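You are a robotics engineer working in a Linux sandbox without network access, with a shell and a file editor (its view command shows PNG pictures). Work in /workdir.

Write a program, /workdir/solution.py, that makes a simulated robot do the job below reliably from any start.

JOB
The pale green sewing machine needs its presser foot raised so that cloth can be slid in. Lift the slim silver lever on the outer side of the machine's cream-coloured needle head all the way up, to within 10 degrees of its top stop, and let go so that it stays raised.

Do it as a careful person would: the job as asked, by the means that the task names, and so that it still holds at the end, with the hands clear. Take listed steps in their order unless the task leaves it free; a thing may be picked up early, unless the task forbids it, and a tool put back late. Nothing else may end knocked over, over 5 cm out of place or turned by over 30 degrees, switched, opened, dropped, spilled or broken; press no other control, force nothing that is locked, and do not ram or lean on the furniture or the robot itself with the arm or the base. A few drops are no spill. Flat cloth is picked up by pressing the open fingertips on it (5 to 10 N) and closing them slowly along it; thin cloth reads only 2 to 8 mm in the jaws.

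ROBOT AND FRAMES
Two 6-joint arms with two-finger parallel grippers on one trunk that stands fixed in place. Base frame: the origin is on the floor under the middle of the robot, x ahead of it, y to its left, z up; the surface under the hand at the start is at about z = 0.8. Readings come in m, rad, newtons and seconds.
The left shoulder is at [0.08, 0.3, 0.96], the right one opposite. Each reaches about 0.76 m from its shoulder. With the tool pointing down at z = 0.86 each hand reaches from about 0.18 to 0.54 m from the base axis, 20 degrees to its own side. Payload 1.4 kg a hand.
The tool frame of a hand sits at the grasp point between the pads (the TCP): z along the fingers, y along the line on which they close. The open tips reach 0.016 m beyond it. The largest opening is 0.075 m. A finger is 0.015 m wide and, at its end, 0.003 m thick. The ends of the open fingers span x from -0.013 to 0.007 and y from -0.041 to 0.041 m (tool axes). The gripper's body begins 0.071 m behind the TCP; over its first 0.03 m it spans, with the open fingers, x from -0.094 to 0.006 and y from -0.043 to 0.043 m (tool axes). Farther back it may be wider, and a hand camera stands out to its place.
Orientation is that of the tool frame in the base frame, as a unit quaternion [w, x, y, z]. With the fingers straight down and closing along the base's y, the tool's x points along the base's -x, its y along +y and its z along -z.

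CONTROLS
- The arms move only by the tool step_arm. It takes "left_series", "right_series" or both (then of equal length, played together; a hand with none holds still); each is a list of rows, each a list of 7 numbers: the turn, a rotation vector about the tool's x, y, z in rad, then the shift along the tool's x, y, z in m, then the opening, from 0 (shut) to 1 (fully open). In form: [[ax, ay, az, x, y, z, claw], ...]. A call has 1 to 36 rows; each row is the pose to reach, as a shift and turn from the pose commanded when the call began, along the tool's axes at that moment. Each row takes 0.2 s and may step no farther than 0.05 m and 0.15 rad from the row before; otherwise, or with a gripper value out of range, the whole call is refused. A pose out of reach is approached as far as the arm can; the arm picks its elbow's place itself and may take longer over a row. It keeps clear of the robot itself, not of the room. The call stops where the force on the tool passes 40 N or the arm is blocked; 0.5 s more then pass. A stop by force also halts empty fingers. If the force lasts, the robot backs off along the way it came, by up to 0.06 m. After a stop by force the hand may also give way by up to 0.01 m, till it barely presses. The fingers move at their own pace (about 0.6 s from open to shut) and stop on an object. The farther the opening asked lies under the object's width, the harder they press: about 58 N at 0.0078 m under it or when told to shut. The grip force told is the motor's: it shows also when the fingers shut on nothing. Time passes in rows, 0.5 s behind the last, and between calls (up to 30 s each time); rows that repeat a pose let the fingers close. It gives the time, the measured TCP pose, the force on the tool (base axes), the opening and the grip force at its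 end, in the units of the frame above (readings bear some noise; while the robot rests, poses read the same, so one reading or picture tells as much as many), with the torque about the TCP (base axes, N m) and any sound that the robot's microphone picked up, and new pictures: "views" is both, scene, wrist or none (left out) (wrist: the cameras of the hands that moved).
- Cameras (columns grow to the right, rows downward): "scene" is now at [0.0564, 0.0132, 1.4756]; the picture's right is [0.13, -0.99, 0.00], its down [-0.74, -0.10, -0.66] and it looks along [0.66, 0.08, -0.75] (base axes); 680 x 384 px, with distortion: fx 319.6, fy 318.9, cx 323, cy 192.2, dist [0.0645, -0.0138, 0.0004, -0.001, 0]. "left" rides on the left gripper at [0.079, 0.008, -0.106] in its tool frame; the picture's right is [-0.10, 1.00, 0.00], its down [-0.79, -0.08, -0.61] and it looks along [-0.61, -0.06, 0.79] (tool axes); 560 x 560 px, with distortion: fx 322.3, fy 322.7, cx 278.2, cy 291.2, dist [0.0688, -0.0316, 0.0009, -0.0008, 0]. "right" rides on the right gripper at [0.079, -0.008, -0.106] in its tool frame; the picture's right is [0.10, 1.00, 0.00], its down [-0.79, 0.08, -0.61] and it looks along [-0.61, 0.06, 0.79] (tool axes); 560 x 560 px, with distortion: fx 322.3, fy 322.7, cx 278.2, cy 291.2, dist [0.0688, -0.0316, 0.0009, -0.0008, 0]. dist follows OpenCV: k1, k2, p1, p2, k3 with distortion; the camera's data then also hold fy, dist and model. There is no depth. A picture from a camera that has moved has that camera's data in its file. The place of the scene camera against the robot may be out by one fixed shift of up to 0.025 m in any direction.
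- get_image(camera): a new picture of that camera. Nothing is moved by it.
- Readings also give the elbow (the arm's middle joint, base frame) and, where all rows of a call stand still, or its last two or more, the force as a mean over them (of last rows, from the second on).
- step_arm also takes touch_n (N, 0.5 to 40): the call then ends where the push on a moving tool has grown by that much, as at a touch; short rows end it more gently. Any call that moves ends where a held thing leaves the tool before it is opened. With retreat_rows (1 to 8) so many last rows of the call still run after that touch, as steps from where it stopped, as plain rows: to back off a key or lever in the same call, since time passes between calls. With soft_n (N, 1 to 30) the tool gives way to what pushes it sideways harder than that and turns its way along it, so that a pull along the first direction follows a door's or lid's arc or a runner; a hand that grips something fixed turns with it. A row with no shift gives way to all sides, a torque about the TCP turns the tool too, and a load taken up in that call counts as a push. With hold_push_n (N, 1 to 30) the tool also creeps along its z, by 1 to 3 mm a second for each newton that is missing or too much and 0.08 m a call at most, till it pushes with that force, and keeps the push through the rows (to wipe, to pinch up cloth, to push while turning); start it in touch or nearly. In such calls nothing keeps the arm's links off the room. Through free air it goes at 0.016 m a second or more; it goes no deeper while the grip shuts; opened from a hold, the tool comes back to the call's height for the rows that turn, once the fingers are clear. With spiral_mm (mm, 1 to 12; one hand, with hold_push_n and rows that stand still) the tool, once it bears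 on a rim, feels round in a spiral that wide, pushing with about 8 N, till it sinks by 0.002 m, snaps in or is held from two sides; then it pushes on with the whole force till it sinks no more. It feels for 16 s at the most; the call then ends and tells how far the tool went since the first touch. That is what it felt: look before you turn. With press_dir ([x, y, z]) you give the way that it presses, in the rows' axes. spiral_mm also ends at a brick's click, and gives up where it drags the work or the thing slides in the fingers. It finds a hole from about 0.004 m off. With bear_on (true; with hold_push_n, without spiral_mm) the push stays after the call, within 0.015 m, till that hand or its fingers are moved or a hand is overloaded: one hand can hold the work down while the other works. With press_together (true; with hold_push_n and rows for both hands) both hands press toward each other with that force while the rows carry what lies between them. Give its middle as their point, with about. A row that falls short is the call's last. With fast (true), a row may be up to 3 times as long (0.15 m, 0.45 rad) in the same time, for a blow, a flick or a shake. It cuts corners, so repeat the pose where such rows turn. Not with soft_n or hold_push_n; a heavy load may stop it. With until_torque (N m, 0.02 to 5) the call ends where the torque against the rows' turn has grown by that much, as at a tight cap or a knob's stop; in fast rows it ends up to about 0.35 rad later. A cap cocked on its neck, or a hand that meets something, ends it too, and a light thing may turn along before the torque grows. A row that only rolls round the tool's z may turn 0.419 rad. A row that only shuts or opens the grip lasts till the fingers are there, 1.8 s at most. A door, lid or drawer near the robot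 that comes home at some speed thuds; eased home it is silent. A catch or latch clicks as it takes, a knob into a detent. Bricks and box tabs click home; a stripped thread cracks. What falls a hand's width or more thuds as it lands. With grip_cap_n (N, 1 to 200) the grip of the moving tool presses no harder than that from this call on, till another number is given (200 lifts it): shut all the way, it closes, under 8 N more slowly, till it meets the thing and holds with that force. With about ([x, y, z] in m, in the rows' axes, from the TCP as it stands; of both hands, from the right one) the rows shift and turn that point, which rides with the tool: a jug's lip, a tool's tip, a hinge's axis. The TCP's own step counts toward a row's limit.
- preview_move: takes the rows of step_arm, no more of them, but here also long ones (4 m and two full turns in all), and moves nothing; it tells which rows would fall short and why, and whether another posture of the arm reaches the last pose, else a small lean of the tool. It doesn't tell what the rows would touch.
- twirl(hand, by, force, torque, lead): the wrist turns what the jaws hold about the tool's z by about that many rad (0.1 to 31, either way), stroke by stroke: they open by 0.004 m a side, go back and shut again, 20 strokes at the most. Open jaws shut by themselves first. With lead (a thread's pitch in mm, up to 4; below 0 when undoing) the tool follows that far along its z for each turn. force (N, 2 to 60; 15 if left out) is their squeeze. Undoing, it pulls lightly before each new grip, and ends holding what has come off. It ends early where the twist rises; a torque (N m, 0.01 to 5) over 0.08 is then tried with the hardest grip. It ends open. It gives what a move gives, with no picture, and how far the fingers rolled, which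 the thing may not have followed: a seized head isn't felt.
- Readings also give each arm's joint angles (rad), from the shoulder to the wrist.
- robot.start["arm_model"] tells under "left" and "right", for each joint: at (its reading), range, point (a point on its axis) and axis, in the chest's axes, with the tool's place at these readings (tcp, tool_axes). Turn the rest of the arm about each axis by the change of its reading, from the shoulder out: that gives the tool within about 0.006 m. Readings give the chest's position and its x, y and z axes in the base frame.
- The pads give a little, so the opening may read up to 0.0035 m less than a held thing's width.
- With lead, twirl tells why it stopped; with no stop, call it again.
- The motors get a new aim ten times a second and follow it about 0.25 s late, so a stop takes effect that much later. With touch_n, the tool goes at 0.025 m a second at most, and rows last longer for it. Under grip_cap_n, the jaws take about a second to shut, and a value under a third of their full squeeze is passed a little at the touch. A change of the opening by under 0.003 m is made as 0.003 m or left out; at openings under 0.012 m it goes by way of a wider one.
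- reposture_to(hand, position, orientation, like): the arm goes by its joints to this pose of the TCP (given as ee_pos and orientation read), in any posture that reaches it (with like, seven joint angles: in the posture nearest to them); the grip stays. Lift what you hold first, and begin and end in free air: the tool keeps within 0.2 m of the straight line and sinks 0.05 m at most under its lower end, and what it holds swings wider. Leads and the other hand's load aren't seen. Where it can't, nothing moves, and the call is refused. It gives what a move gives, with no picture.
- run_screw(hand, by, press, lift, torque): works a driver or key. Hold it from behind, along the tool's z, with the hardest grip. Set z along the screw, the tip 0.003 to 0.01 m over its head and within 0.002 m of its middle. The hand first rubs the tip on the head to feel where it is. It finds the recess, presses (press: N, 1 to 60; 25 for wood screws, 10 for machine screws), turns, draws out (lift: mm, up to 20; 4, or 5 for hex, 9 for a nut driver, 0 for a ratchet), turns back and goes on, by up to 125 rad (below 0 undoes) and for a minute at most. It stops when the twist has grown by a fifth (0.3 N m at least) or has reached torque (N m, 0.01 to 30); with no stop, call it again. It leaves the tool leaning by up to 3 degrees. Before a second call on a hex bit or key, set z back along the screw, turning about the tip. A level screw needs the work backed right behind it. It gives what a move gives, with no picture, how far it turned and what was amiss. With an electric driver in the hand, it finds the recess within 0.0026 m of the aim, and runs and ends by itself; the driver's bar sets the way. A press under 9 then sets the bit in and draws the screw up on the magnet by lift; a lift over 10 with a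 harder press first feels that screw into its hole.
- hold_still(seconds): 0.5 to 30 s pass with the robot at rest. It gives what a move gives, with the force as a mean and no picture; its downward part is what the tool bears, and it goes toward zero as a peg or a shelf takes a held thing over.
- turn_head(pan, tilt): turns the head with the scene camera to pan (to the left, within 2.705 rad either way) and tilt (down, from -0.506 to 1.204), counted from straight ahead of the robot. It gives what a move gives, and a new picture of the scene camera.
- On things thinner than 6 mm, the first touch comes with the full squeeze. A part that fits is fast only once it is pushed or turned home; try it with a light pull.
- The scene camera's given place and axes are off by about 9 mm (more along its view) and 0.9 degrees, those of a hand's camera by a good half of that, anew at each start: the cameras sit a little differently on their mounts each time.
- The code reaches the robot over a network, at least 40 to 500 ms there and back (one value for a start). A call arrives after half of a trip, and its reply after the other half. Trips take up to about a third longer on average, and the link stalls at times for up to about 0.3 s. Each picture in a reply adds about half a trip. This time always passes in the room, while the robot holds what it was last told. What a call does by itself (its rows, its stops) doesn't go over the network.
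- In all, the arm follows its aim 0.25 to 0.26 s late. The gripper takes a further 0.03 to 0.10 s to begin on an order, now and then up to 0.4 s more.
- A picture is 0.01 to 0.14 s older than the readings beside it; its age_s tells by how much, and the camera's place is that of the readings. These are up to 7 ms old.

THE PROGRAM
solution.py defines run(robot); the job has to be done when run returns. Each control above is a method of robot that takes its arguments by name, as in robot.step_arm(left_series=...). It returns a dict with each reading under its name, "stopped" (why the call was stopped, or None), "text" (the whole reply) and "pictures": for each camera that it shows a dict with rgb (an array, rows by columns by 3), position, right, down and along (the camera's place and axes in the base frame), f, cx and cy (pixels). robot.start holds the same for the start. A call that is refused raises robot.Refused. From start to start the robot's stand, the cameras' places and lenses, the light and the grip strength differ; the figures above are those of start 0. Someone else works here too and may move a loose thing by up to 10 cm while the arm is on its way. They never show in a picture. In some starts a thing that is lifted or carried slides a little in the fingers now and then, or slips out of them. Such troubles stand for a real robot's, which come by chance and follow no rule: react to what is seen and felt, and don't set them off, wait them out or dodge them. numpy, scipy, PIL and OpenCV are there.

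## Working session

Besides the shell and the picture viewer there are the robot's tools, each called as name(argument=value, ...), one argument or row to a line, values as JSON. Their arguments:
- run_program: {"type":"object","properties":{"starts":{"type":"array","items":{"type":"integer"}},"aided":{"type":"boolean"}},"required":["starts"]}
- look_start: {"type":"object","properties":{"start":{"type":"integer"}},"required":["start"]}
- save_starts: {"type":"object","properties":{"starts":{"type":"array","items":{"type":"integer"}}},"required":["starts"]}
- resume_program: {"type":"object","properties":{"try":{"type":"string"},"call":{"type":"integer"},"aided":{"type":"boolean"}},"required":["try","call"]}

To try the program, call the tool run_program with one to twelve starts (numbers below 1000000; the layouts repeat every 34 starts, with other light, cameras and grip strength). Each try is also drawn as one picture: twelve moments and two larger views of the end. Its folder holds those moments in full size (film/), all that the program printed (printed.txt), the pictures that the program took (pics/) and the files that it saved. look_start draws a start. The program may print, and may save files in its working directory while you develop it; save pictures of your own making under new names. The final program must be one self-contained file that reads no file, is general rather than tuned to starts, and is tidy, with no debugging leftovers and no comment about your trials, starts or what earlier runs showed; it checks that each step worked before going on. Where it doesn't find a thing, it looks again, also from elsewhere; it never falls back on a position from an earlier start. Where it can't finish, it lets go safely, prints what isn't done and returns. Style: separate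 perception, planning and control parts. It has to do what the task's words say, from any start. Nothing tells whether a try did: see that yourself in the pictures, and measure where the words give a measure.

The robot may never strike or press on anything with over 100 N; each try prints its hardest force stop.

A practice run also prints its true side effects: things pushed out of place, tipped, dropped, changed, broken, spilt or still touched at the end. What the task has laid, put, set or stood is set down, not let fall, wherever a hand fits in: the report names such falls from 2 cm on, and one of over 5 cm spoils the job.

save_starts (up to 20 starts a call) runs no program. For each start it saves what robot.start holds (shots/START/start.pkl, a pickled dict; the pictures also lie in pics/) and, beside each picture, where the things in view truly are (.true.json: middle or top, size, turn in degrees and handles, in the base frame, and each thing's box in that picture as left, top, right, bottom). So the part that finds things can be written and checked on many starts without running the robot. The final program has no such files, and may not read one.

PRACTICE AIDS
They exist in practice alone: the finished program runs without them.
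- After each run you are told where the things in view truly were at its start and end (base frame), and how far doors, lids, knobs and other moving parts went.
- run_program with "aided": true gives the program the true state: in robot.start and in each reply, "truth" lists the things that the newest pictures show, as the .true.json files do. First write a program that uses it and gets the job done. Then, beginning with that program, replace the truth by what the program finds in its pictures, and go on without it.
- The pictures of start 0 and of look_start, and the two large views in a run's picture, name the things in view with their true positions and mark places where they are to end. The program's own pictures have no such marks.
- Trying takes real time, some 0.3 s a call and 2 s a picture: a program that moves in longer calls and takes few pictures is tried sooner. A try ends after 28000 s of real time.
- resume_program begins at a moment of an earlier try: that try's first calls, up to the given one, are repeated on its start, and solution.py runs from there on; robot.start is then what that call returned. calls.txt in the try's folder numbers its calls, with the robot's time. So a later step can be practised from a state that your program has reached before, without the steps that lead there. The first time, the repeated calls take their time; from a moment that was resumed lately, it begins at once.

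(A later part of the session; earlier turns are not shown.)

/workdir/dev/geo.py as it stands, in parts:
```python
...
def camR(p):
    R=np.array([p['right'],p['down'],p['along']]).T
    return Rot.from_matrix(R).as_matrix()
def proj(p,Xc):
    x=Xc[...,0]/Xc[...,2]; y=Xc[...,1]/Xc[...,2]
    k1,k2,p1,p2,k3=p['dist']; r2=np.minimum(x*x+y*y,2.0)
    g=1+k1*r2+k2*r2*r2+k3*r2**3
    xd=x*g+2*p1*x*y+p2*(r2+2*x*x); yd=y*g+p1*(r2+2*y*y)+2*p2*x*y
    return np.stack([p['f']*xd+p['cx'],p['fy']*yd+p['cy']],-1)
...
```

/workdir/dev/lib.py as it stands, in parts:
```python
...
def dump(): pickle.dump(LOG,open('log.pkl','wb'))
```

View /workdir/pics/a.png

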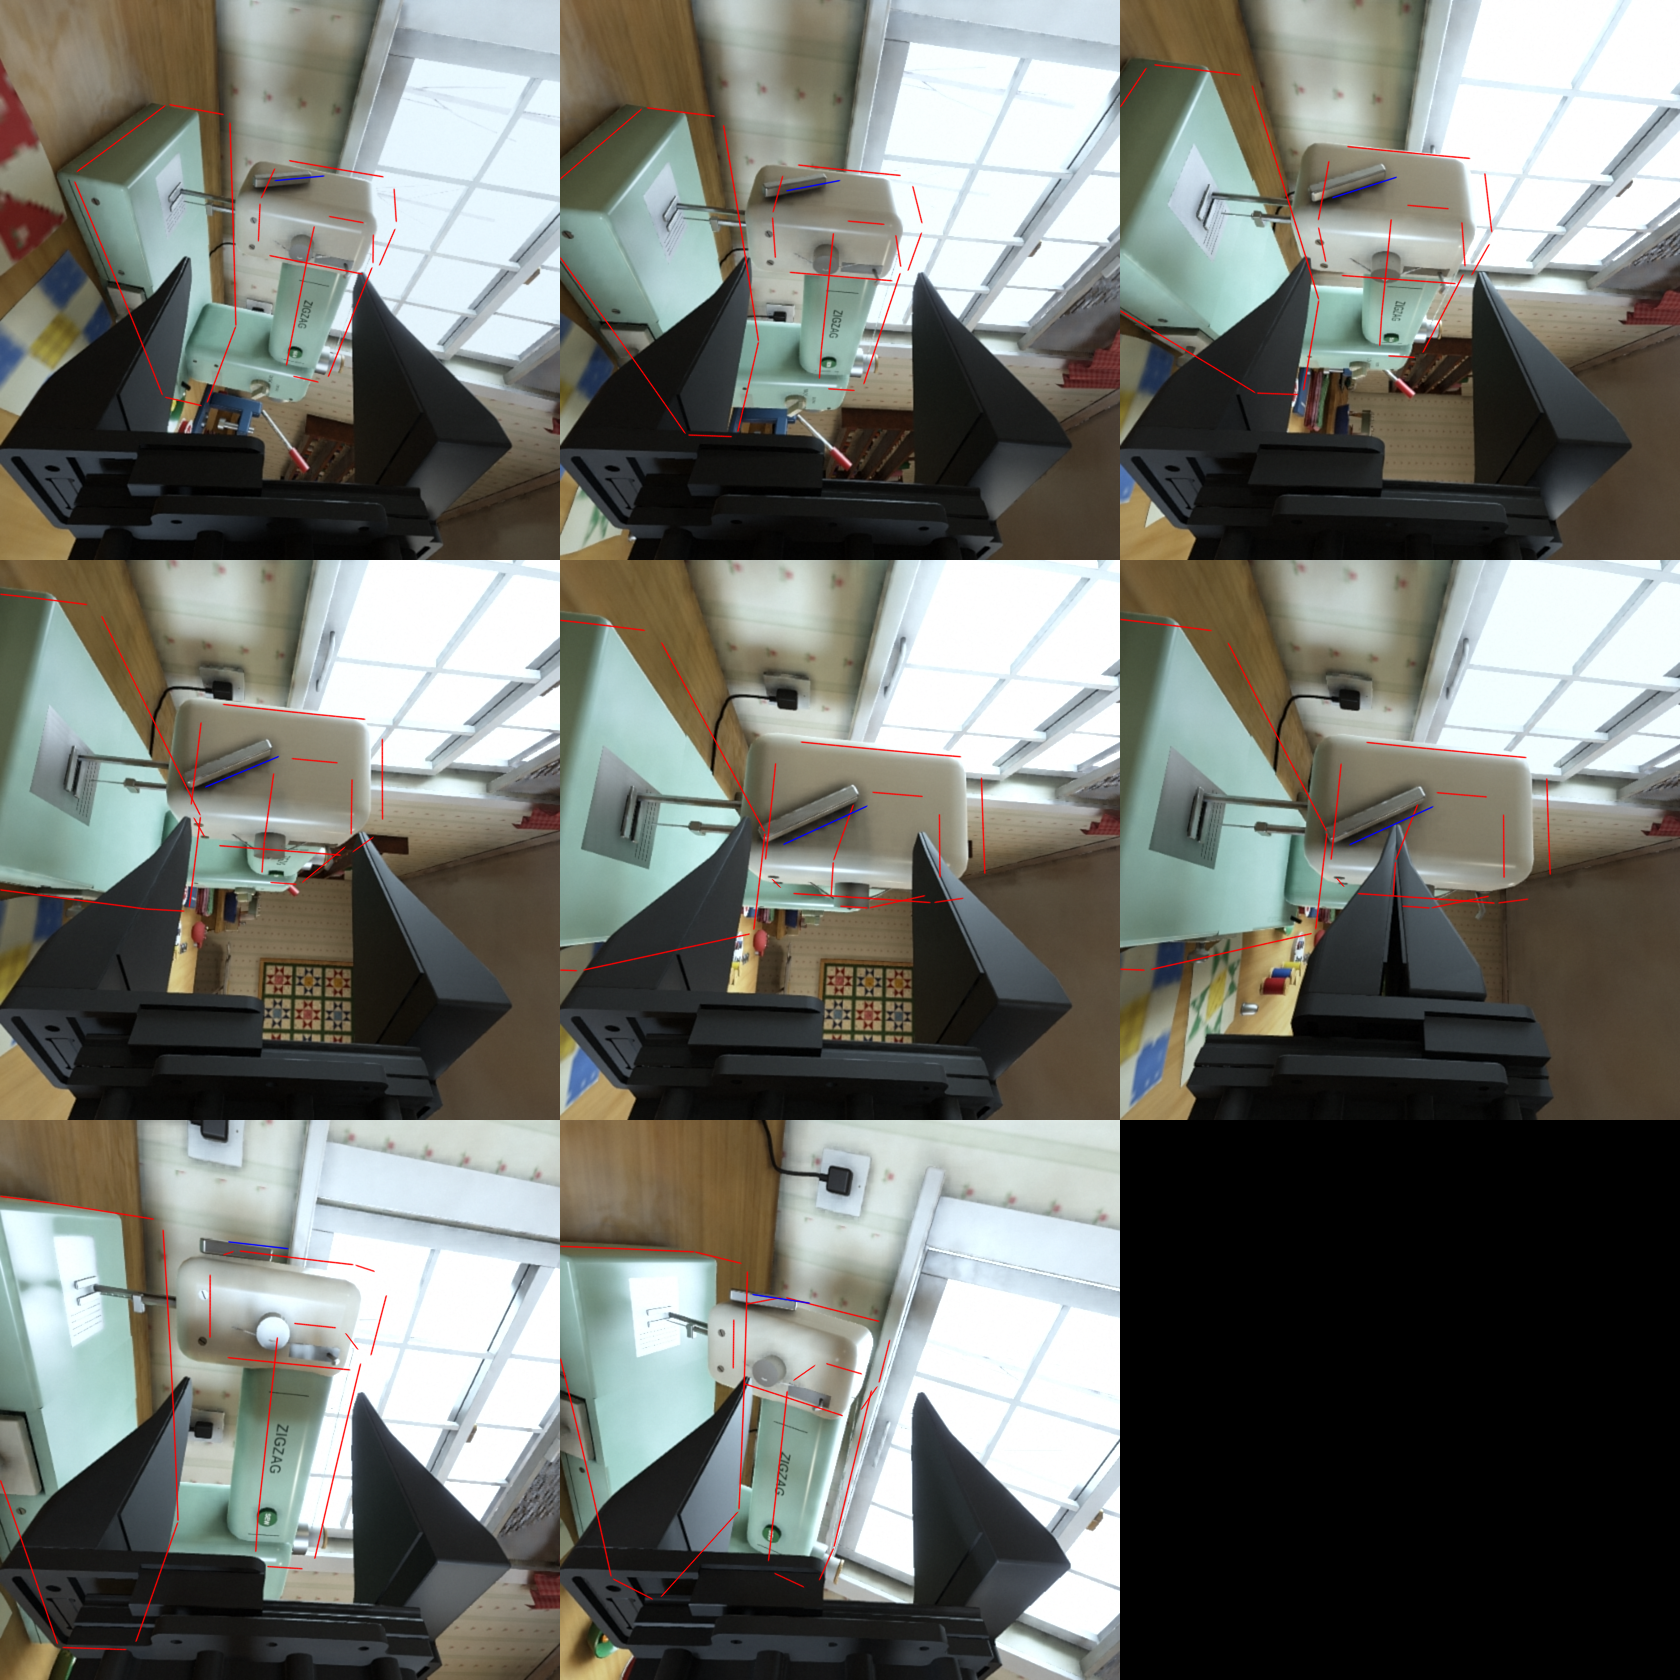

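```bash
cd /workdir; cat > dev/ba0.py <<'E'
from geo import *
L=dict(pickle.load(open('/workdir/runs/003_start0/log.pkl','rb')))
P0=np.array([.688,-.14,1.0])
obs={
'v0':dict(s1=(253,220),s2=(250,233),lt=(255,179),lp=(310,176),key=(295,353),dial=(301,251),blt=(197,113),flt=(127,184),flb=(58,178),blb=(154,102)),
'v1':dict(s1=(202,229),s2=(200,245),lt=(203,188),lp=(265,178),key=(268,364),dial=(266,262),blt=(126,113),flt=(43,211)),
'v2':dict(s1=(199.5,242),s2=(204,265.5),lt=(191,190.5),lp=(264,167),key=(271,338),dial=(265.5,274),blt=(56,624-560)),
'v3':dict(s1=(198.5,264.5),s2=(205,277),lt=(185.5,220),lp=(270,183),blt=(56,36)),
'v4':dict(s1=(215,317),s2=(219,324),lt=(199,270),lp=(297,229),blt=(47,58)),
'v5':dict(s1=(219.5,318),s2=(223,323.5),lt=(206.5,272),lp=(303,229.5),blt=(54,57)),
'v6':dict(s1=(203.5,174.5),s2=(202.5,221),lt=(201,118.5),lp=(272,129),key=(267,398),dial=(273,213),blt=(121,93)),
'v7':dict(s1=(161,213),s2=(161,248),lt=(172,171),lp=(236,180),key=(211,414),dial=(207,252),blt=(156,140)),
}
init=dict(s1=(-.045,-.03,-.04),s2=(-.045,-.06,-.04),lt=(-.025,.006,-.0433),lp=(0,.006,0),key=(-.048,-.245,.032),dial=(-.06,-.045,0),blt=(.09,.01,-.12),flt=(-.09,.01,-.12),flb=(-.09,.01,-.2),blb=(.09,.01,-.2))
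sig=dict(s1=(1,1,1),s2=(1,1,1),lt=(.003,.003,.003),lp=(.001,.003,.001),key=(.001,.001,.001),dial=(1,1,1),blt=(.002,.002,1),flt=(.002,.002,1),flb=(.002,.002,.002),blb=(.002,.002,.002))
N=list(init); V=list(obs)
def f(x):
    X=dict(zip(N,x[:3*len(N)].reshape(-1,3))); r=[]
    for n in N: r+=list((X[n]-init[n])/sig[n])
    for v,d in zip(V,x[3*len(N):].reshape(-1,6)):
        p=L[v]['pictures']['right']; R=Rot.from_rotvec(d[:3]).as_matrix()@camR(p); C=p['position']-P0+d[3:]
        r+=list(d[:3]/.05)+list(d[3:]/.008)
        for n,u in obs[v].items(): r+=list((proj(p,(X[n]-C)@R)-u)/(2 if n[0] in 'bf' else .7))
    return np.array(r)
s=least_squares(f,np.r_[np.ravel(list(init.values())),np.zeros(6*len(V))],loss='soft_l1')
print(s.cost)
for n,X in zip(N,s.x[:3*len(N)].reshape(-1,3)): print(n,X)
D=s.x[3*len(N):].reshape(-1,6)
for v,d in zip(V,D): print(v,np.degrees(d[:3]),d[3:])
pickle.dump(dict(zip(V,D)),open('d0.pkl','wb'))
E
cd dev; python ba0.py
```

```text
113.83394315944888
s1 [-0.0464 -0.0264 -0.0444]
s2 [-0.046  -0.0601 -0.045 ]
lt [-0.0274  0.0057 -0.0491]
lp [0.0004 0.0056 0.0004]
key [-0.0475 -0.2446  0.0311]
dial [-0.0609 -0.0418  0.0077]
blt [ 0.0903  0.0064 -0.1459]
flt [-0.0897  0.0106 -0.1416]
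flb [-0.0907  0.0073 -0.1994]
blb [ 0.09    0.0094 -0.1996]
v0 [-1.8263 -1.2416 -0.1458] [-0.0078  0.0112  0.0026]
v1 [-1.6839 -0.2704 -0.3295] [-0.009   0.0091  0.0086]
v2 [-2.1302 -2.9175 -1.1151] [-0.0012  0.0041 -0.0063]
v3 [ 0.4392 -0.0615  0.3647] [-0.0075  0.0016  0.0074]
v4 [ 1.1012 -0.0317  1.0677] [-0.0108 -0.0007  0.0095]
v5 [ 0.5842 -0.2346  0.7459] [-0.0097  0.0005  0.0076]
v6 [-2.5451 -1.3066 -2.5466] [-0.0009  0.0182  0.0054]
v7 [-2.6509 -2.6648 -0.3445] [-0.0076  0.0146 -0.002 ]
```

```bash
cd /workdir; cat > dev/ba1.py <<'E'
from geo import *
import sys
L=dict(pickle.load(open('/workdir/runs/003_start0/log.pkl','rb')))
D0=pickle.load(open('d0.pkl','rb'))
P0=np.array([.688,-.14,1.0])
par=dict(bz=(-.14,1),br=(.008,1),hx=(.045,1),hy0=(-.08,1),hy1=(-.005,1),hz0=(-.065,1),hz1=(.07,1),hr=(.015,1),
 ax=(.04,1),az0=(-.005,1),az1=(.065,1),ar=(.015,1),
 px=(.06,.003),py0=(-.39,.001),py1=(-.28,1),pz1=(.075,1),pr=(.015,.002),
 l0=(-.055,1),l1=(0.0,1),ly0=(-.002,1),ly1=(.006,1),lw=(.004,1),lr=(.0015,.0003),
 qx0=(-.035,1),qx1=(.03,1),qy0=(-.08,1),qy1=(-.015,1),by=(-.045,1),bx=(0,.0002),brad=(.003,1),ang=(np.radians(60),.001))
N=list(par); x0=np.array([par[n][0] for n in N]); sg=np.array([par[n][1] for n in N])
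def parts(x):
    g=type('o',(),dict(zip(N,x)))
    I=np.eye(3); RL=Rot.from_rotvec([0,-g.ang,0]).as_matrix()
    return [([-.09,-.40,-.2],[.09,.01,g.bz],g.br,I),([-g.hx,g.hy0,g.hz0],[g.hx,g.hy1,g.hz1],g.hr,I),([-g.ax,-.33,g.az0],[g.ax,-.04,g.az1],g.ar,I),
     ([-g.px,g.py0,-.16],[g.px,g.py1,g.pz1],g.pr,I),([g.l0,g.ly0,-g.lw],[g.l1,g.ly1,g.lw],g.lr,RL),
     ([g.qx0,g.qy0,g.bz-.002],[g.qx1,g.qy1,g.bz+.0005],.0001,I),([g.bx-g.brad,g.by-g.brad,-.13],[g.bx+g.brad,g.by+g.brad,-.05],g.brad*.99,I)]
E=[(a,(a+1)%3,(a+2)%3,sb,sc,s) for a in range(3) for sb in(-1,1) for sc in(-1,1) for s in(-1,1)]
E=np.array(E); ar=np.arange(24)
def sil(part,C):
    lo,hi,r,R=part; lo=np.array(lo)+r; hi=np.array(hi)-r; C=C@R
    a,b,c,sb,sc,s=E.T
    pb=np.where(sb>0,hi[b],lo[b]); pc=np.where(sc>0,hi[c],lo[c])
    vb,vc=C[b]-pb,C[c]-pc; t=np.arctan2(vc,vb)+s*np.arccos(np.minimum(1,r/np.hypot(vb,vc)))
    ok=(np.cos(t)*sb>=0)&(np.sin(t)*sc>=0)
    A=np.zeros((24,3)); A[ar,b]=pb+r*np.cos(t); A[ar,c]=pc+r*np.sin(t); B=A.copy(); A[ar,a]=lo[a]; B[ar,a]=hi[a]
    return A@R.T,B@R.T,ok
def allsil(x,C):
    S=[sil(p,C) for p in parts(x)]
    return [np.concatenate([s[i] for s in S]) for i in range(3)]
def hidden(X,C,x,own):
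    h=np.zeros(len(X),bool)
    for k,(lo,hi,r,R) in enumerate(parts(x)):
        m=0.1*r; o=C@R; d=(X-C)@R
        t0=(np.array(lo)+m-o)/d; t1=(np.array(hi)-m-o)/d
        tn=np.minimum(t0,t1).max(1); tf=np.maximum(t0,t1).min(1)
        h|=(tn<tf)&(tn<.999)&(own!=k)
    return h
def pose(v,d):
    p=L[v]['pictures']['right']; return p,Rot.from_rotvec(d[:3]).as_matrix()@camR(p),p['position']-P0+d[3:]
V=list(D0); D=np.array([D0[v] for v in V]); x=x0.copy()
def match(v,d,x,rad):
    p,R,C=pose(v,d); A,B,ok=allsil(x,C); idx=[];ts=[]
    for i in np.flatnonzero(ok):
        l=np.linalg.norm(np.diff(proj(p,(np.array([A[i],B[i]])-C)@R),axis=0)); n=int(min(60,l/4))
        idx+=[i]*n; ts+=list((np.arange(n)+.5)/max(n,1))
    idx=np.array(idx); ts=np.array(ts)[:,None]
    X=A[idx]*(1-ts)+B[idx]*ts; u=proj(p,(X-C)@R); tg=proj(p,(X+1e-3*(B[idx]-A[idx])-C)@R)-u; tg/=np.linalg.norm(tg,axis=1)[:,None]; n=tg[:,::-1]*[1,-1]
    im=cv2.GaussianBlur(p['rgb'].astype(np.float32),(0,0),.7)
    m=np.zeros((560,560),np.uint8)
    if v=='v5': cv2.fillPoly(m,[np.array([(277,255),(380,430),(440,560),(60,560),(165,420)])],1)
    else: cv2.fillPoly(m,[np.array([(188,250),(200,260),(185,425),(345,425),(348,265),(365,265),(520,440),(520,560),(0,560),(0,420),(50,370)])],1)
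    keep=~hidden(X,C,x,idx//24)&(u>8).all(1)&(u<552).all(1)&(((X-C)@R)[:,2]>.02)
    keep[keep]&=m[u[keep,1].astype(int),u[keep,0].astype(int)]==0
    idx,ts,u,n,tg=idx[keep],ts[keep],u[keep],n[keep],tg[keep]
    o=np.arange(-rad-.5,rad+.51,.25); prof=0
    for k in(-2,0,2):
        q=(u[:,None]+n[:,None]*o[None,:,None]+k*tg[:,None]).astype(np.float32)
        prof=prof+cv2.remap(im,q[...,0],q[...,1],cv2.INTER_CUBIC)/3
    g=np.linalg.norm(prof[:,4:]-prof[:,:-4],axis=2); oo=o[2:-2]
    j=(g*np.exp(-.5*(oo/rad)**2)).argmax(1); s=g[np.arange(len(j)),j]
    k=(s>5)&(j>0)&(j<len(oo)-1)
    return idx[k],ts[k],(u+n*oo[j][:,None])[k],n[k],u
for rad in [10,8,6,4,3,3,2,2]:
    M=[match(v,d,x,rad) for v,d in zip(V,D)]
    def f(z):
        x=z[:len(N)]; r=[(x-x0)/np.minimum(sg,.01)]
        for v,d,(idx,ts,u,n,_) in zip(V,z[len(N):].reshape(-1,6),M):
            p,R,C=pose(v,d); A,B,_=allsil(x,C); X=A[idx]*(1-ts)+B[idx]*ts
            r+=[((proj(p,(X-C)@R)-u)*n).sum(1),d[:3]/.05,d[3:]/.008]
        return np.concatenate(r)
    s=least_squares(f,np.r_[x,D.ravel()],loss='cauchy',f_scale=rad/4,x_scale=.001,max_nfev=15)
    x=s.x[:len(N)]; D=s.x[len(N):].reshape(-1,6); print(rad,s.cost,np.median(np.abs(s.fun)))
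print({n:round(float(a),4) for n,a in zip(N,x)})
ims=[]
for v,d in zip(V,D):
    print(v,np.degrees(d[:3]),d[3:])
    im=cv2.resize(L[v]['pictures']['right']['rgb'][...,::-1].copy(),None,fx=1.6,fy=1.6)
    for u in match(v,d,x,2)[4]: cv2.circle(im,tuple((((u+.5)*1.6-.5)*16).astype(int)),14,(0,0,255),-1,cv2.LINE_AA,4)
    ims.append(im[:660,:660])
ims.append(ims[0]*0)
cv2.imwrite('/workdir/pics/a.png',np.vstack([np.hstack(ims[i:i+3]) for i in (0,3,6)]))
E
cd dev; time python ba1.py
```

```text
10 2927.0928640326856 0.5663600031654239
8 1885.9723791755669 0.5268044430600185
6 1247.4226261657996 0.46796838864085577
4 564.0699303376919 0.33031557922955057
3 331.38613305870183 0.2700529074521877
3 320.7867720696396 0.26220477530943465
2 160.96023152929735 0.22470537050373265
2 158.1424364685668 0.2321046450800393
{'bz': -0.1401, 'br': 0.0035, 'hx': 0.0454, 'hy0': -0.0835, 'hy1': -0.0053, 'hz0': -0.0642, 'hz1': 0.0802, 'hr': 0.0161, 'ax': 0.0388, 'az0': -0.0082, 'az1': 0.0739, 'ar': 0.0148, 'px': 0.0585, 'py0': -0.3943, 'py1': -0.291, 'pz1': 0.0707, 'pr': 0.0153, 'l0': -0.0544, 'l1': 0.0069, 'ly0': -0.0036, 'ly1': 0.0063, 'lw': 0.0058, 'lr': 0.0092, 'qx0': -0.0347, 'qx1': 0.0201, 'qy0': -0.0823, 'qy1': -0.015, 'by': -0.0418, 'bx': 0.0001, 'brad': 0.0, 'ang': 1.047}
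v0 [-1.6566 -1.5671 -0.1703] [-0.0083  0.0111  0.0051]
v1 [-1.6104 -1.4932 -0.6331] [-0.0093  0.0121  0.006 ]
v2 [-1.4052 -0.9897 -0.7903] [-0.006   0.0098  0.0057]
v3 [-0.9157 -0.3831 -0.5558] [-0.0055  0.0071  0.006 ]
v4 [-1.0001 -0.3983 -0.5452] [-0.0068  0.0076  0.0062]
v5 [-1.0543 -0.412  -0.4465] [-0.0068  0.0079  0.0054]
v6 [-2.054  -2.6495 -0.7264] [-0.0109  0.0097  0.0044]
v7 [-1.8457 -2.6705  0.3969] [-0.0101  0.0082  0.0034]/workdir/dev/ba1.py:24: RuntimeWarning: invalid value encountered in arccos
  vb,vc=C[b]-pb,C[c]-pc; t=np.arctan2(vc,vb)+s*np.arccos(np.minimum(1,r/np.hypot(vb,vc)))

real	0m16.958s
user	0m25.347s
sys	0m0.116s
```

View /workdir/pics/a.png

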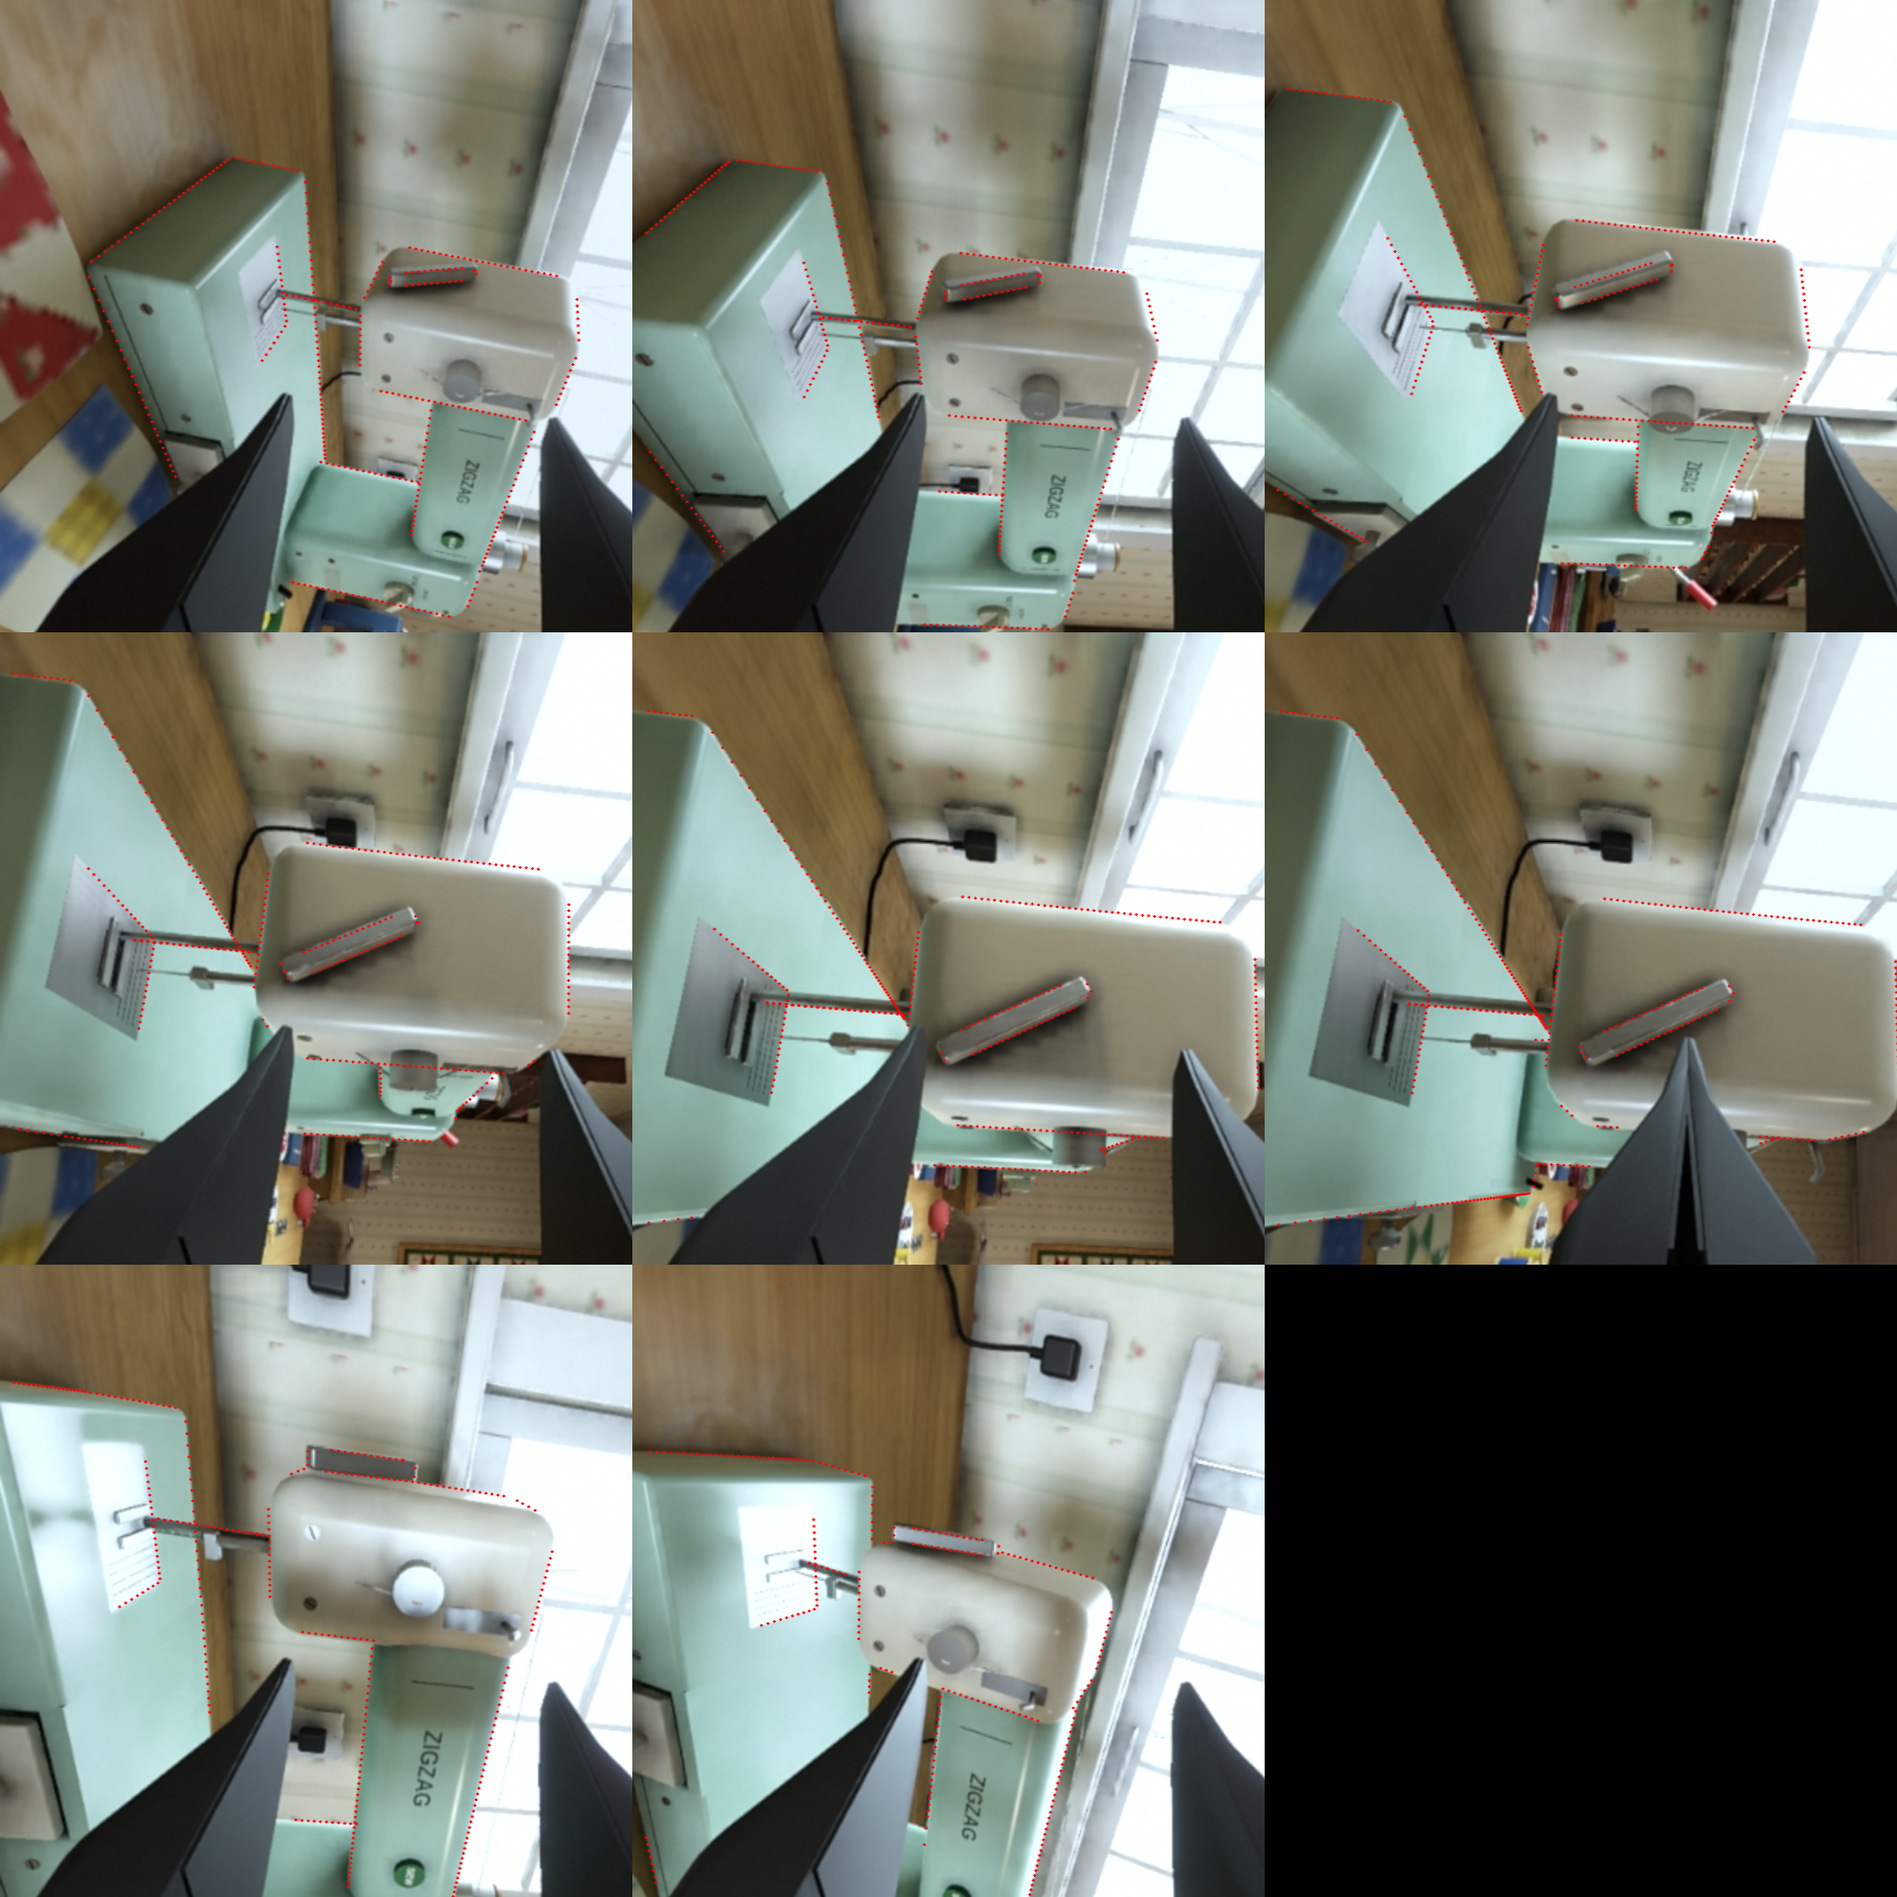

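```bash
cd /workdir/dev; python - <<'E'
s=open('ba1.py').read()
s=s.replace("l0=(-.055,1),l1=(0.0,1)","l0=(-.055,1),l1=(0.004,1)").replace("lr=(.0015,.0003)","lr=(.0012,.00001)").replace("br=(.008,1)","br=(.004,1)")
s=s.replace("qx0=(-.035,1),qx1=(.03,1),qy0=(-.08,1),qy1=(-.015,1),by=(-.045,1),bx=(0,.0002),brad=(.003,1)","qx0=(-.035,1),qx1=(.035,1),qy0=(-.082,1),qy1=(-.015,1),by=(-.045,.0001),bx=(0,.0002),brad=(.003,.0001)")
s=s.replace("g.bz-.002],[g.qx1,g.qy1,g.bz+.0005],.0001","g.bz+.0002],[g.qx1,g.qy1,g.bz+.0006],.0001")
s=s.replace("hy0=(-.08,1)","hy0=(-.0835,1)").replace("hz1=(.07,1)","hz1=(.08,1)").replace("az0=(-.005,1),az1=(.065,1)","az0=(-.008,1),az1=(.074,1)").replace("py1=(-.28,1)","py1=(-.29,1)")
s=s.replace("[10,8,6,4,3,3,2,2]","[6,5,4,3,3,2,2,2]")
s=s.replace("ims=[]\nfor v,d","pickle.dump(dict(zip(V,D)),open('d0.pkl','wb'))\nims=[]\nfor v,d")
open('ba1.py','w').write(s)
E
python ba1.py >/dev/null; python ba1.py
```

```text
6 1248.4722519664679 0.4245008913821281
5 837.3718027450176 0.3355252653293517
4 555.0973132006112 0.2880585713110856
3 338.74249006721544 0.25242613096464167
3 324.80987626776687 0.24961770641914166
2 157.9508433996753 0.21277405827863194
2 153.09311354704738 0.2297903992673767
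2 150.94889608461088 0.2295281438739266
{'bz': -0.1401, 'br': 0.0036, 'hx': 0.0455, 'hy0': -0.0841, 'hy1': -0.0051, 'hz0': -0.0643, 'hz1': 0.08, 'hr': 0.016, 'ax': 0.0397, 'az0': -0.0087, 'az1': 0.0734, 'ar': 0.0164, 'px': 0.0589, 'py0': -0.3902, 'py1': -0.2906, 'pz1': 0.0693, 'pr': 0.0151, 'l0': -0.0545, 'l1': 0.0045, 'ly0': -0.0024, 'ly1': 0.0066, 'lw': 0.0039, 'lr': 0.0012, 'qx0': -0.04, 'qx1': 0.0311, 'qy0': -0.082, 'qy1': -0.0072, 'by': -0.0454, 'bx': 0.0014, 'brad': -0.0, 'ang': 1.0469}
v0 [-1.4916 -1.6386  0.1007] [-0.0094  0.0088  0.0052]
v1 [-1.4763 -1.5846 -0.3016] [-0.0109  0.0097  0.0058]
v2 [-1.1598 -1.058  -0.4794] [-0.0077  0.0078  0.0064]
v3 [-0.944  -0.3811 -0.5217] [-0.0059  0.0075  0.0059]
v4 [-1.0626 -0.3735 -0.6237] [-0.0064  0.0079  0.0058]
v5 [-1.1314 -0.3702 -0.5125] [-0.0064  0.008   0.005 ]
v6 [-2.1383 -2.6486 -0.7884] [-0.01    0.0104  0.0037]
v7 [-1.7776 -2.7824  0.3324] [-0.0096  0.0082  0.0025]
```

View /workdir/pics/a.png

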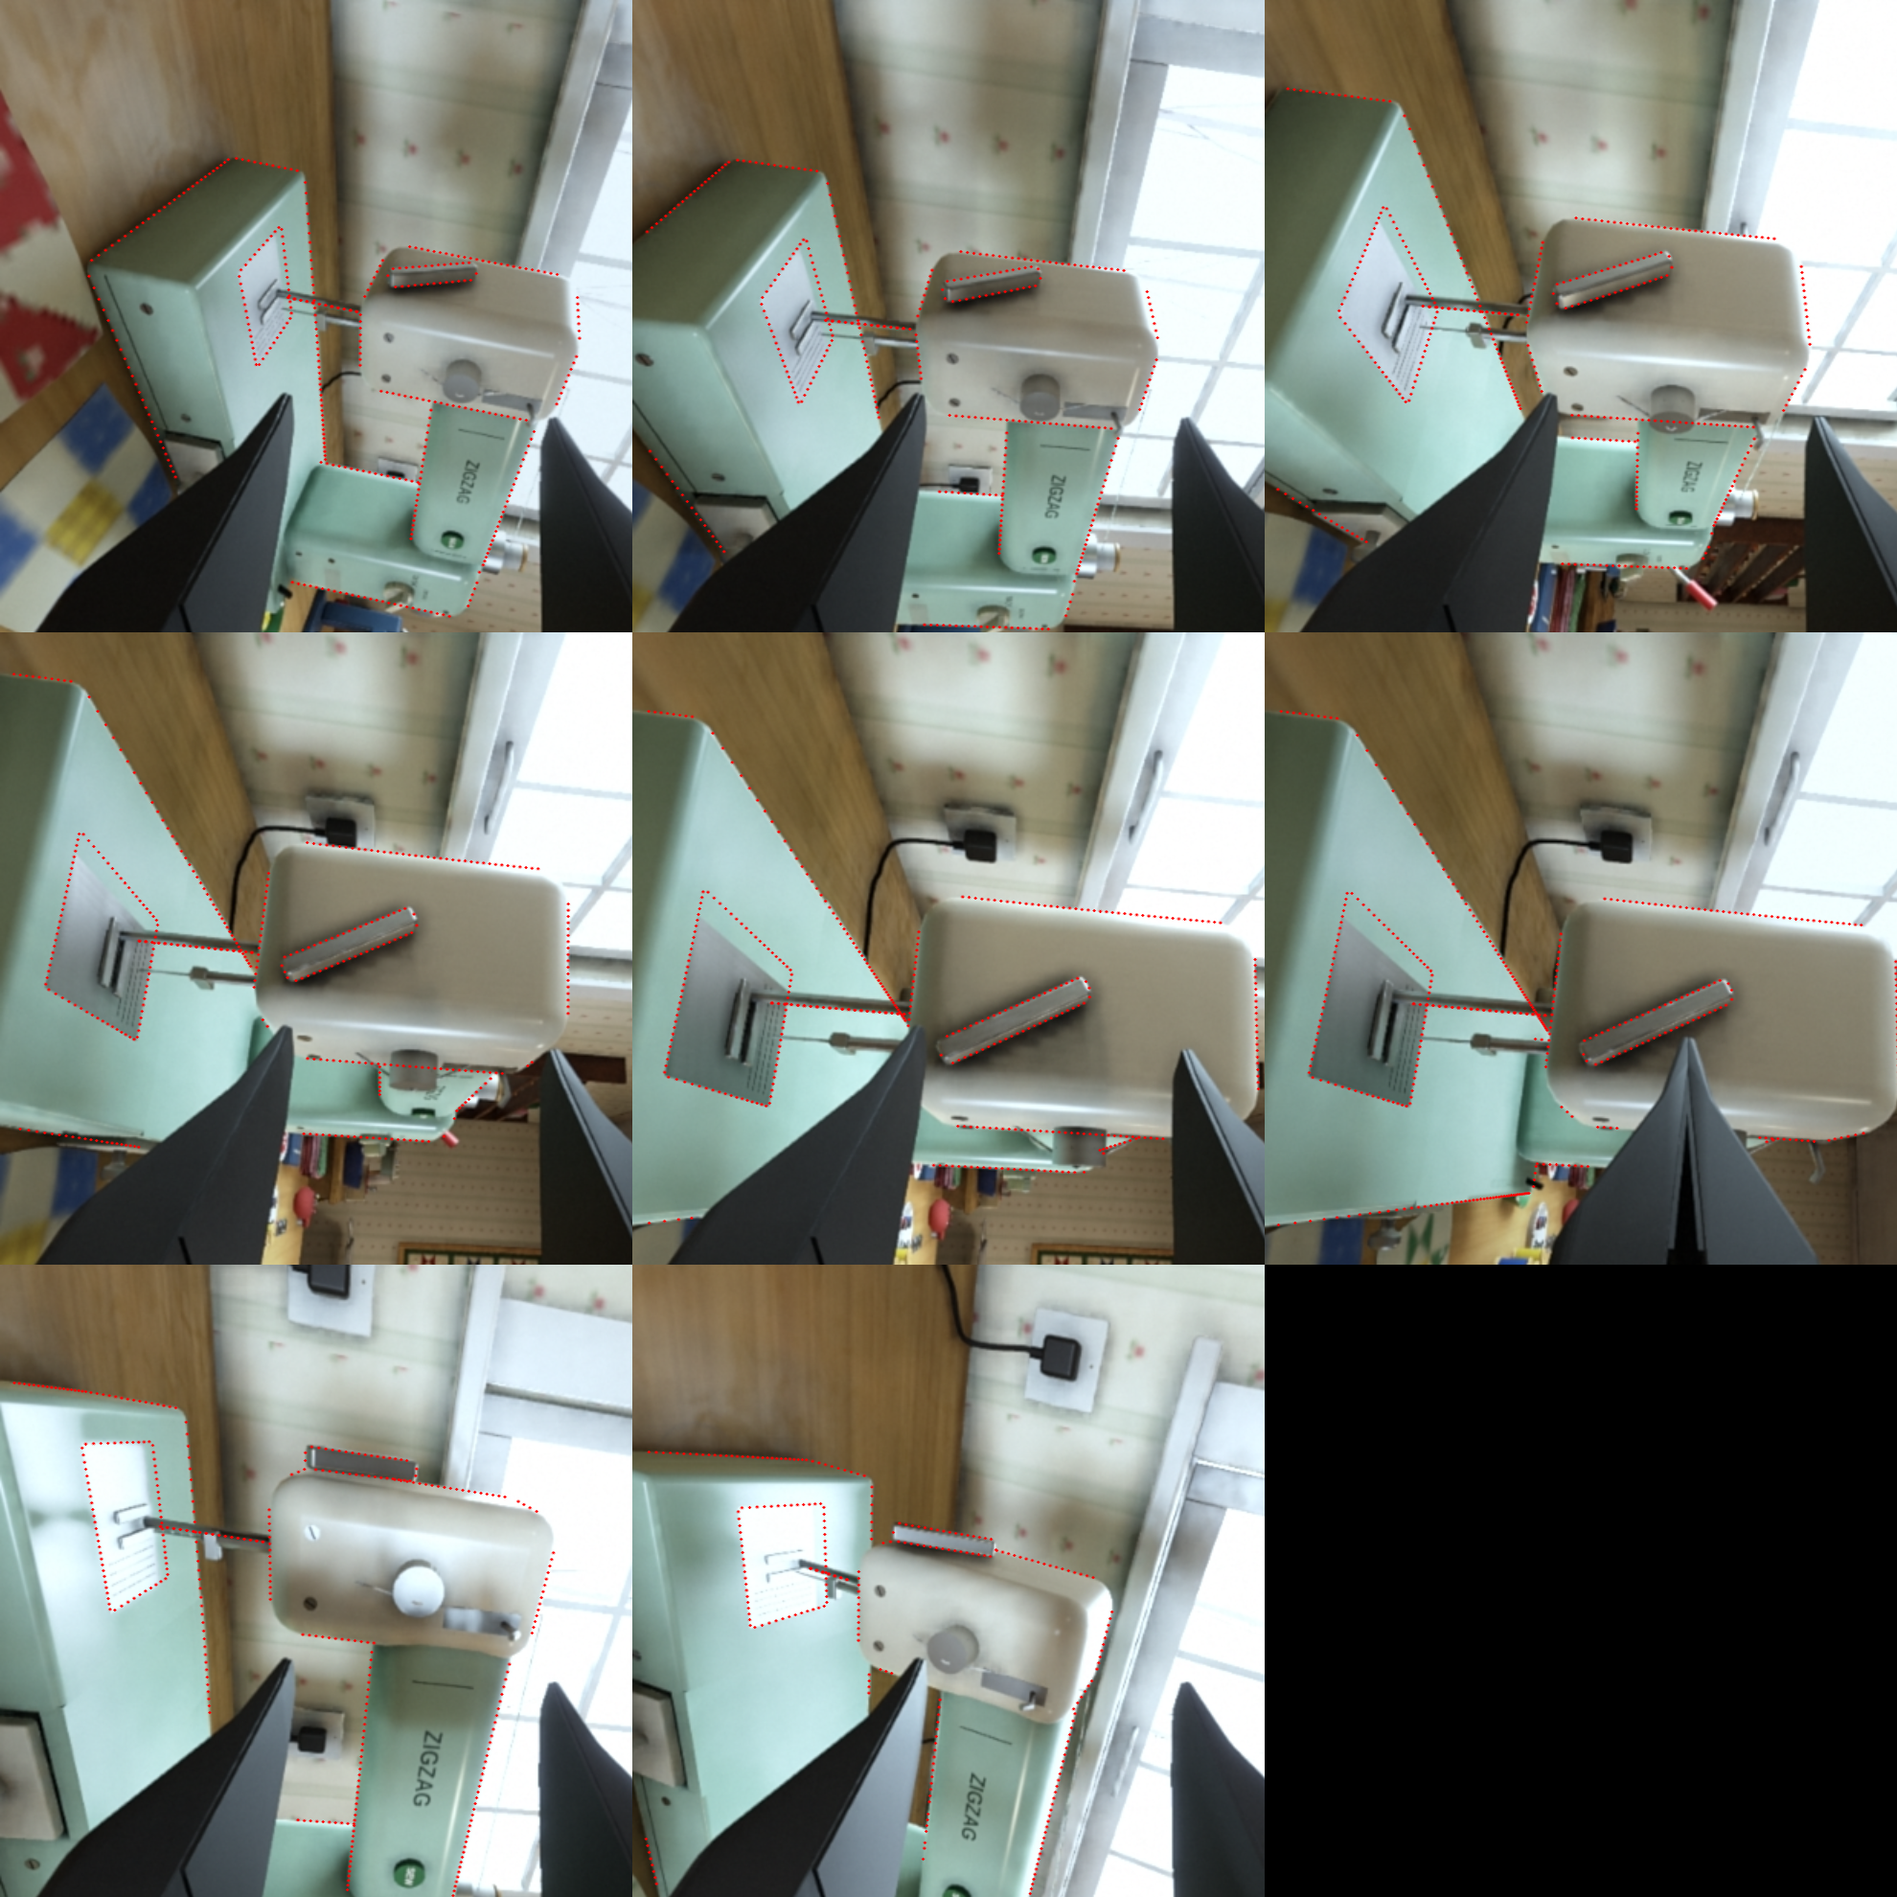

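```bash
cd /workdir/dev; cat > tips.py <<'E'
from geo import *
def q2R(q): return Rot.from_quat([q[1],q[2],q[3],q[0]]).as_matrix()
out=[]
for s in range(34):
    d=pickle.load(open(f'../shots/{s}/start.pkl','rb')); p=d['pictures']['right']
    g=p['rgb'].astype(float)
    Rt=q2R(d['right_orientation']); cp=(p['position']-d['right_ee_pos'])@Rt; cR=Rt.T@camR(p)
    sat=g[...,0]-g[...,2]
    r=[]
    for x0,x1 in[(150,230),(330,410)]:
        w=g[220:310,x0:x1,0]; m=w<0.55*np.median(w[:10])
        ys,xs=np.nonzero(m); y=ys.min(); r+=[xs[ys<=y+2].mean()+x0,y+220]
    out.append(r); print(s,np.round(r,1),cp,cR[:,2])
print(np.mean(out,0),np.std(out,0))
p=pickle.load(open(f'../shots/0/start.pkl','rb'))['pictures']['right']
im=(255*(p['rgb']/255.)**.6).astype(np.uint8)[240:520,0:540,::-1]
cv2.imwrite('../pics/z.png',cv2.resize(im,None,fx=3.5,fy=3.5,interpolation=cv2.INTER_CUBIC))
E
python tips.py
```

```text
0 [185.7 257.  361.6 272. ] [ 0.0783 -0.0094 -0.1066] [-0.6087  0.0582  0.7913]
1 [179.2 244.  366.4 260. ] [ 0.0787 -0.0092 -0.1064] [-0.6085  0.0603  0.7912]
2 [181.3 257.  362.1 272. ] [ 0.0787 -0.0092 -0.1065] [-0.6097  0.0608  0.7903]
3 [183.8 237.  355.3 252. ] [ 0.081  -0.0096 -0.1041] [-0.6093  0.0591  0.7907]
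4 [188.7 239.  372.1 253. ] [ 0.0786 -0.0089 -0.1063] [-0.6072  0.0587  0.7924]
5 [195.8 249.  375.5 264. ] [ 0.0785 -0.0092 -0.1063] [-0.6108  0.0574  0.7897]
6 [195.9 256.  360.4 269. ] [ 0.0782 -0.0091 -0.1062] [-0.6094  0.0605  0.7905]
7 [186.9 253.  366.6 268. ] [ 0.0782 -0.009  -0.1066] [-0.6085  0.0601  0.7913]
8 [190.3 237.  371.4 253. ] [ 0.0782 -0.0091 -0.1066] [-0.6088  0.0597  0.791 ]
9 [181.2 249.  364.4 263. ] [ 0.0782 -0.0093 -0.1062] [-0.6093  0.0604  0.7907]
10 [181.  250.  363.5 265. ] [ 0.0784 -0.0095 -0.1065] [-0.6091  0.0598  0.7909]
11 [190.9 251.  358.6 267. ] [ 0.0786 -0.0093 -0.1065] [-0.6094  0.0607  0.7905]
12 [196.  251.  375.1 266. ] [ 0.0785 -0.0093 -0.1066] [-0.6093  0.0594  0.7907]
13 [191.7 245.  372.1 259. ] [ 0.0784 -0.0091 -0.1065] [-0.6106  0.0589  0.7898]
14 [186.1 243.  371.8 260. ] [ 0.0784 -0.0091 -0.1064] [-0.6079  0.0606  0.7917]
15 [184.2 247.  358.5 260. ] [ 0.0785 -0.0092 -0.1066] [-0.6098  0.0624  0.7901]
16 [195.6 249.  370.2 262. ] [ 0.0782 -0.009  -0.1064] [-0.6093  0.0589  0.7907]
17 [198.3 259.  376.5 275. ] [ 0.0782 -0.0093 -0.1065] [-0.6087  0.0604  0.7911]
18 [187.8 242.  389.8 259. ] [ 0.0786 -0.0095 -0.1062] [-0.6093  0.0617  0.7906]
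19 [190.4 242.  368.9 257. ] [ 0.0784 -0.0093 -0.1062] [-0.61    0.0604  0.7901]
20 [177.2 243.  357.2 258. ] [ 0.0784 -0.0094 -0.1065] [-0.6085  0.059   0.7914]
21 [193.7 249.  374.4 264. ] [ 0.0786 -0.0093 -0.1062] [-0.6108  0.0589  0.7896]
22 [191.4 236.  366.1 251. ] [ 0.0784 -0.0092 -0.1064] [-0.61    0.0597  0.7901]
23 [181.6 252.  361.6 265. ] [ 0.0784 -0.0093 -0.1063] [-0.6087  0.0597  0.7911]
24 [191.7 251.  366.6 264. ] [ 0.0786 -0.009  -0.1065] [-0.6112  0.0599  0.7892]
25 [188.8 240.  368.6 257. ] [ 0.0783 -0.0093 -0.1065] [-0.6092  0.0602  0.7908]
26 [188.7 257.  363.6 272. ] [ 0.0786 -0.0094 -0.1063] [-0.6085  0.0594  0.7914]
27 [184.4 258.  363.8 274. ] [ 0.0787 -0.0091 -0.1063] [-0.6093  0.0599  0.7906]
28 [181.7 249.  369.8 265. ] [ 0.0785 -0.0096 -0.1065] [-0.6083  0.0608  0.7914]
29 [196.7 253.  375.6 266. ] [ 0.0785 -0.0095 -0.1063] [-0.6097  0.061   0.7903]
30 [191.4 245.  371.4 261. ] [ 0.0786 -0.0094 -0.1062] [-0.6076  0.0624  0.7918]
31 [178.2 254.  360.4 270. ] [ 0.0784 -0.0093 -0.1065] [-0.6093  0.0601  0.7907]
32 [192.4 248.  369.  263. ] [ 0.0784 -0.0092 -0.1065] [-0.6073  0.0586  0.7923]
33 [183.4 260.  354.8 275. ] [ 0.0786 -0.0093 -0.1063] [-0.6105  0.0603  0.7897]
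[188.0078 248.5882 367.1697 263.5588] [5.7835 6.6116 7.1869 6.4771]
```

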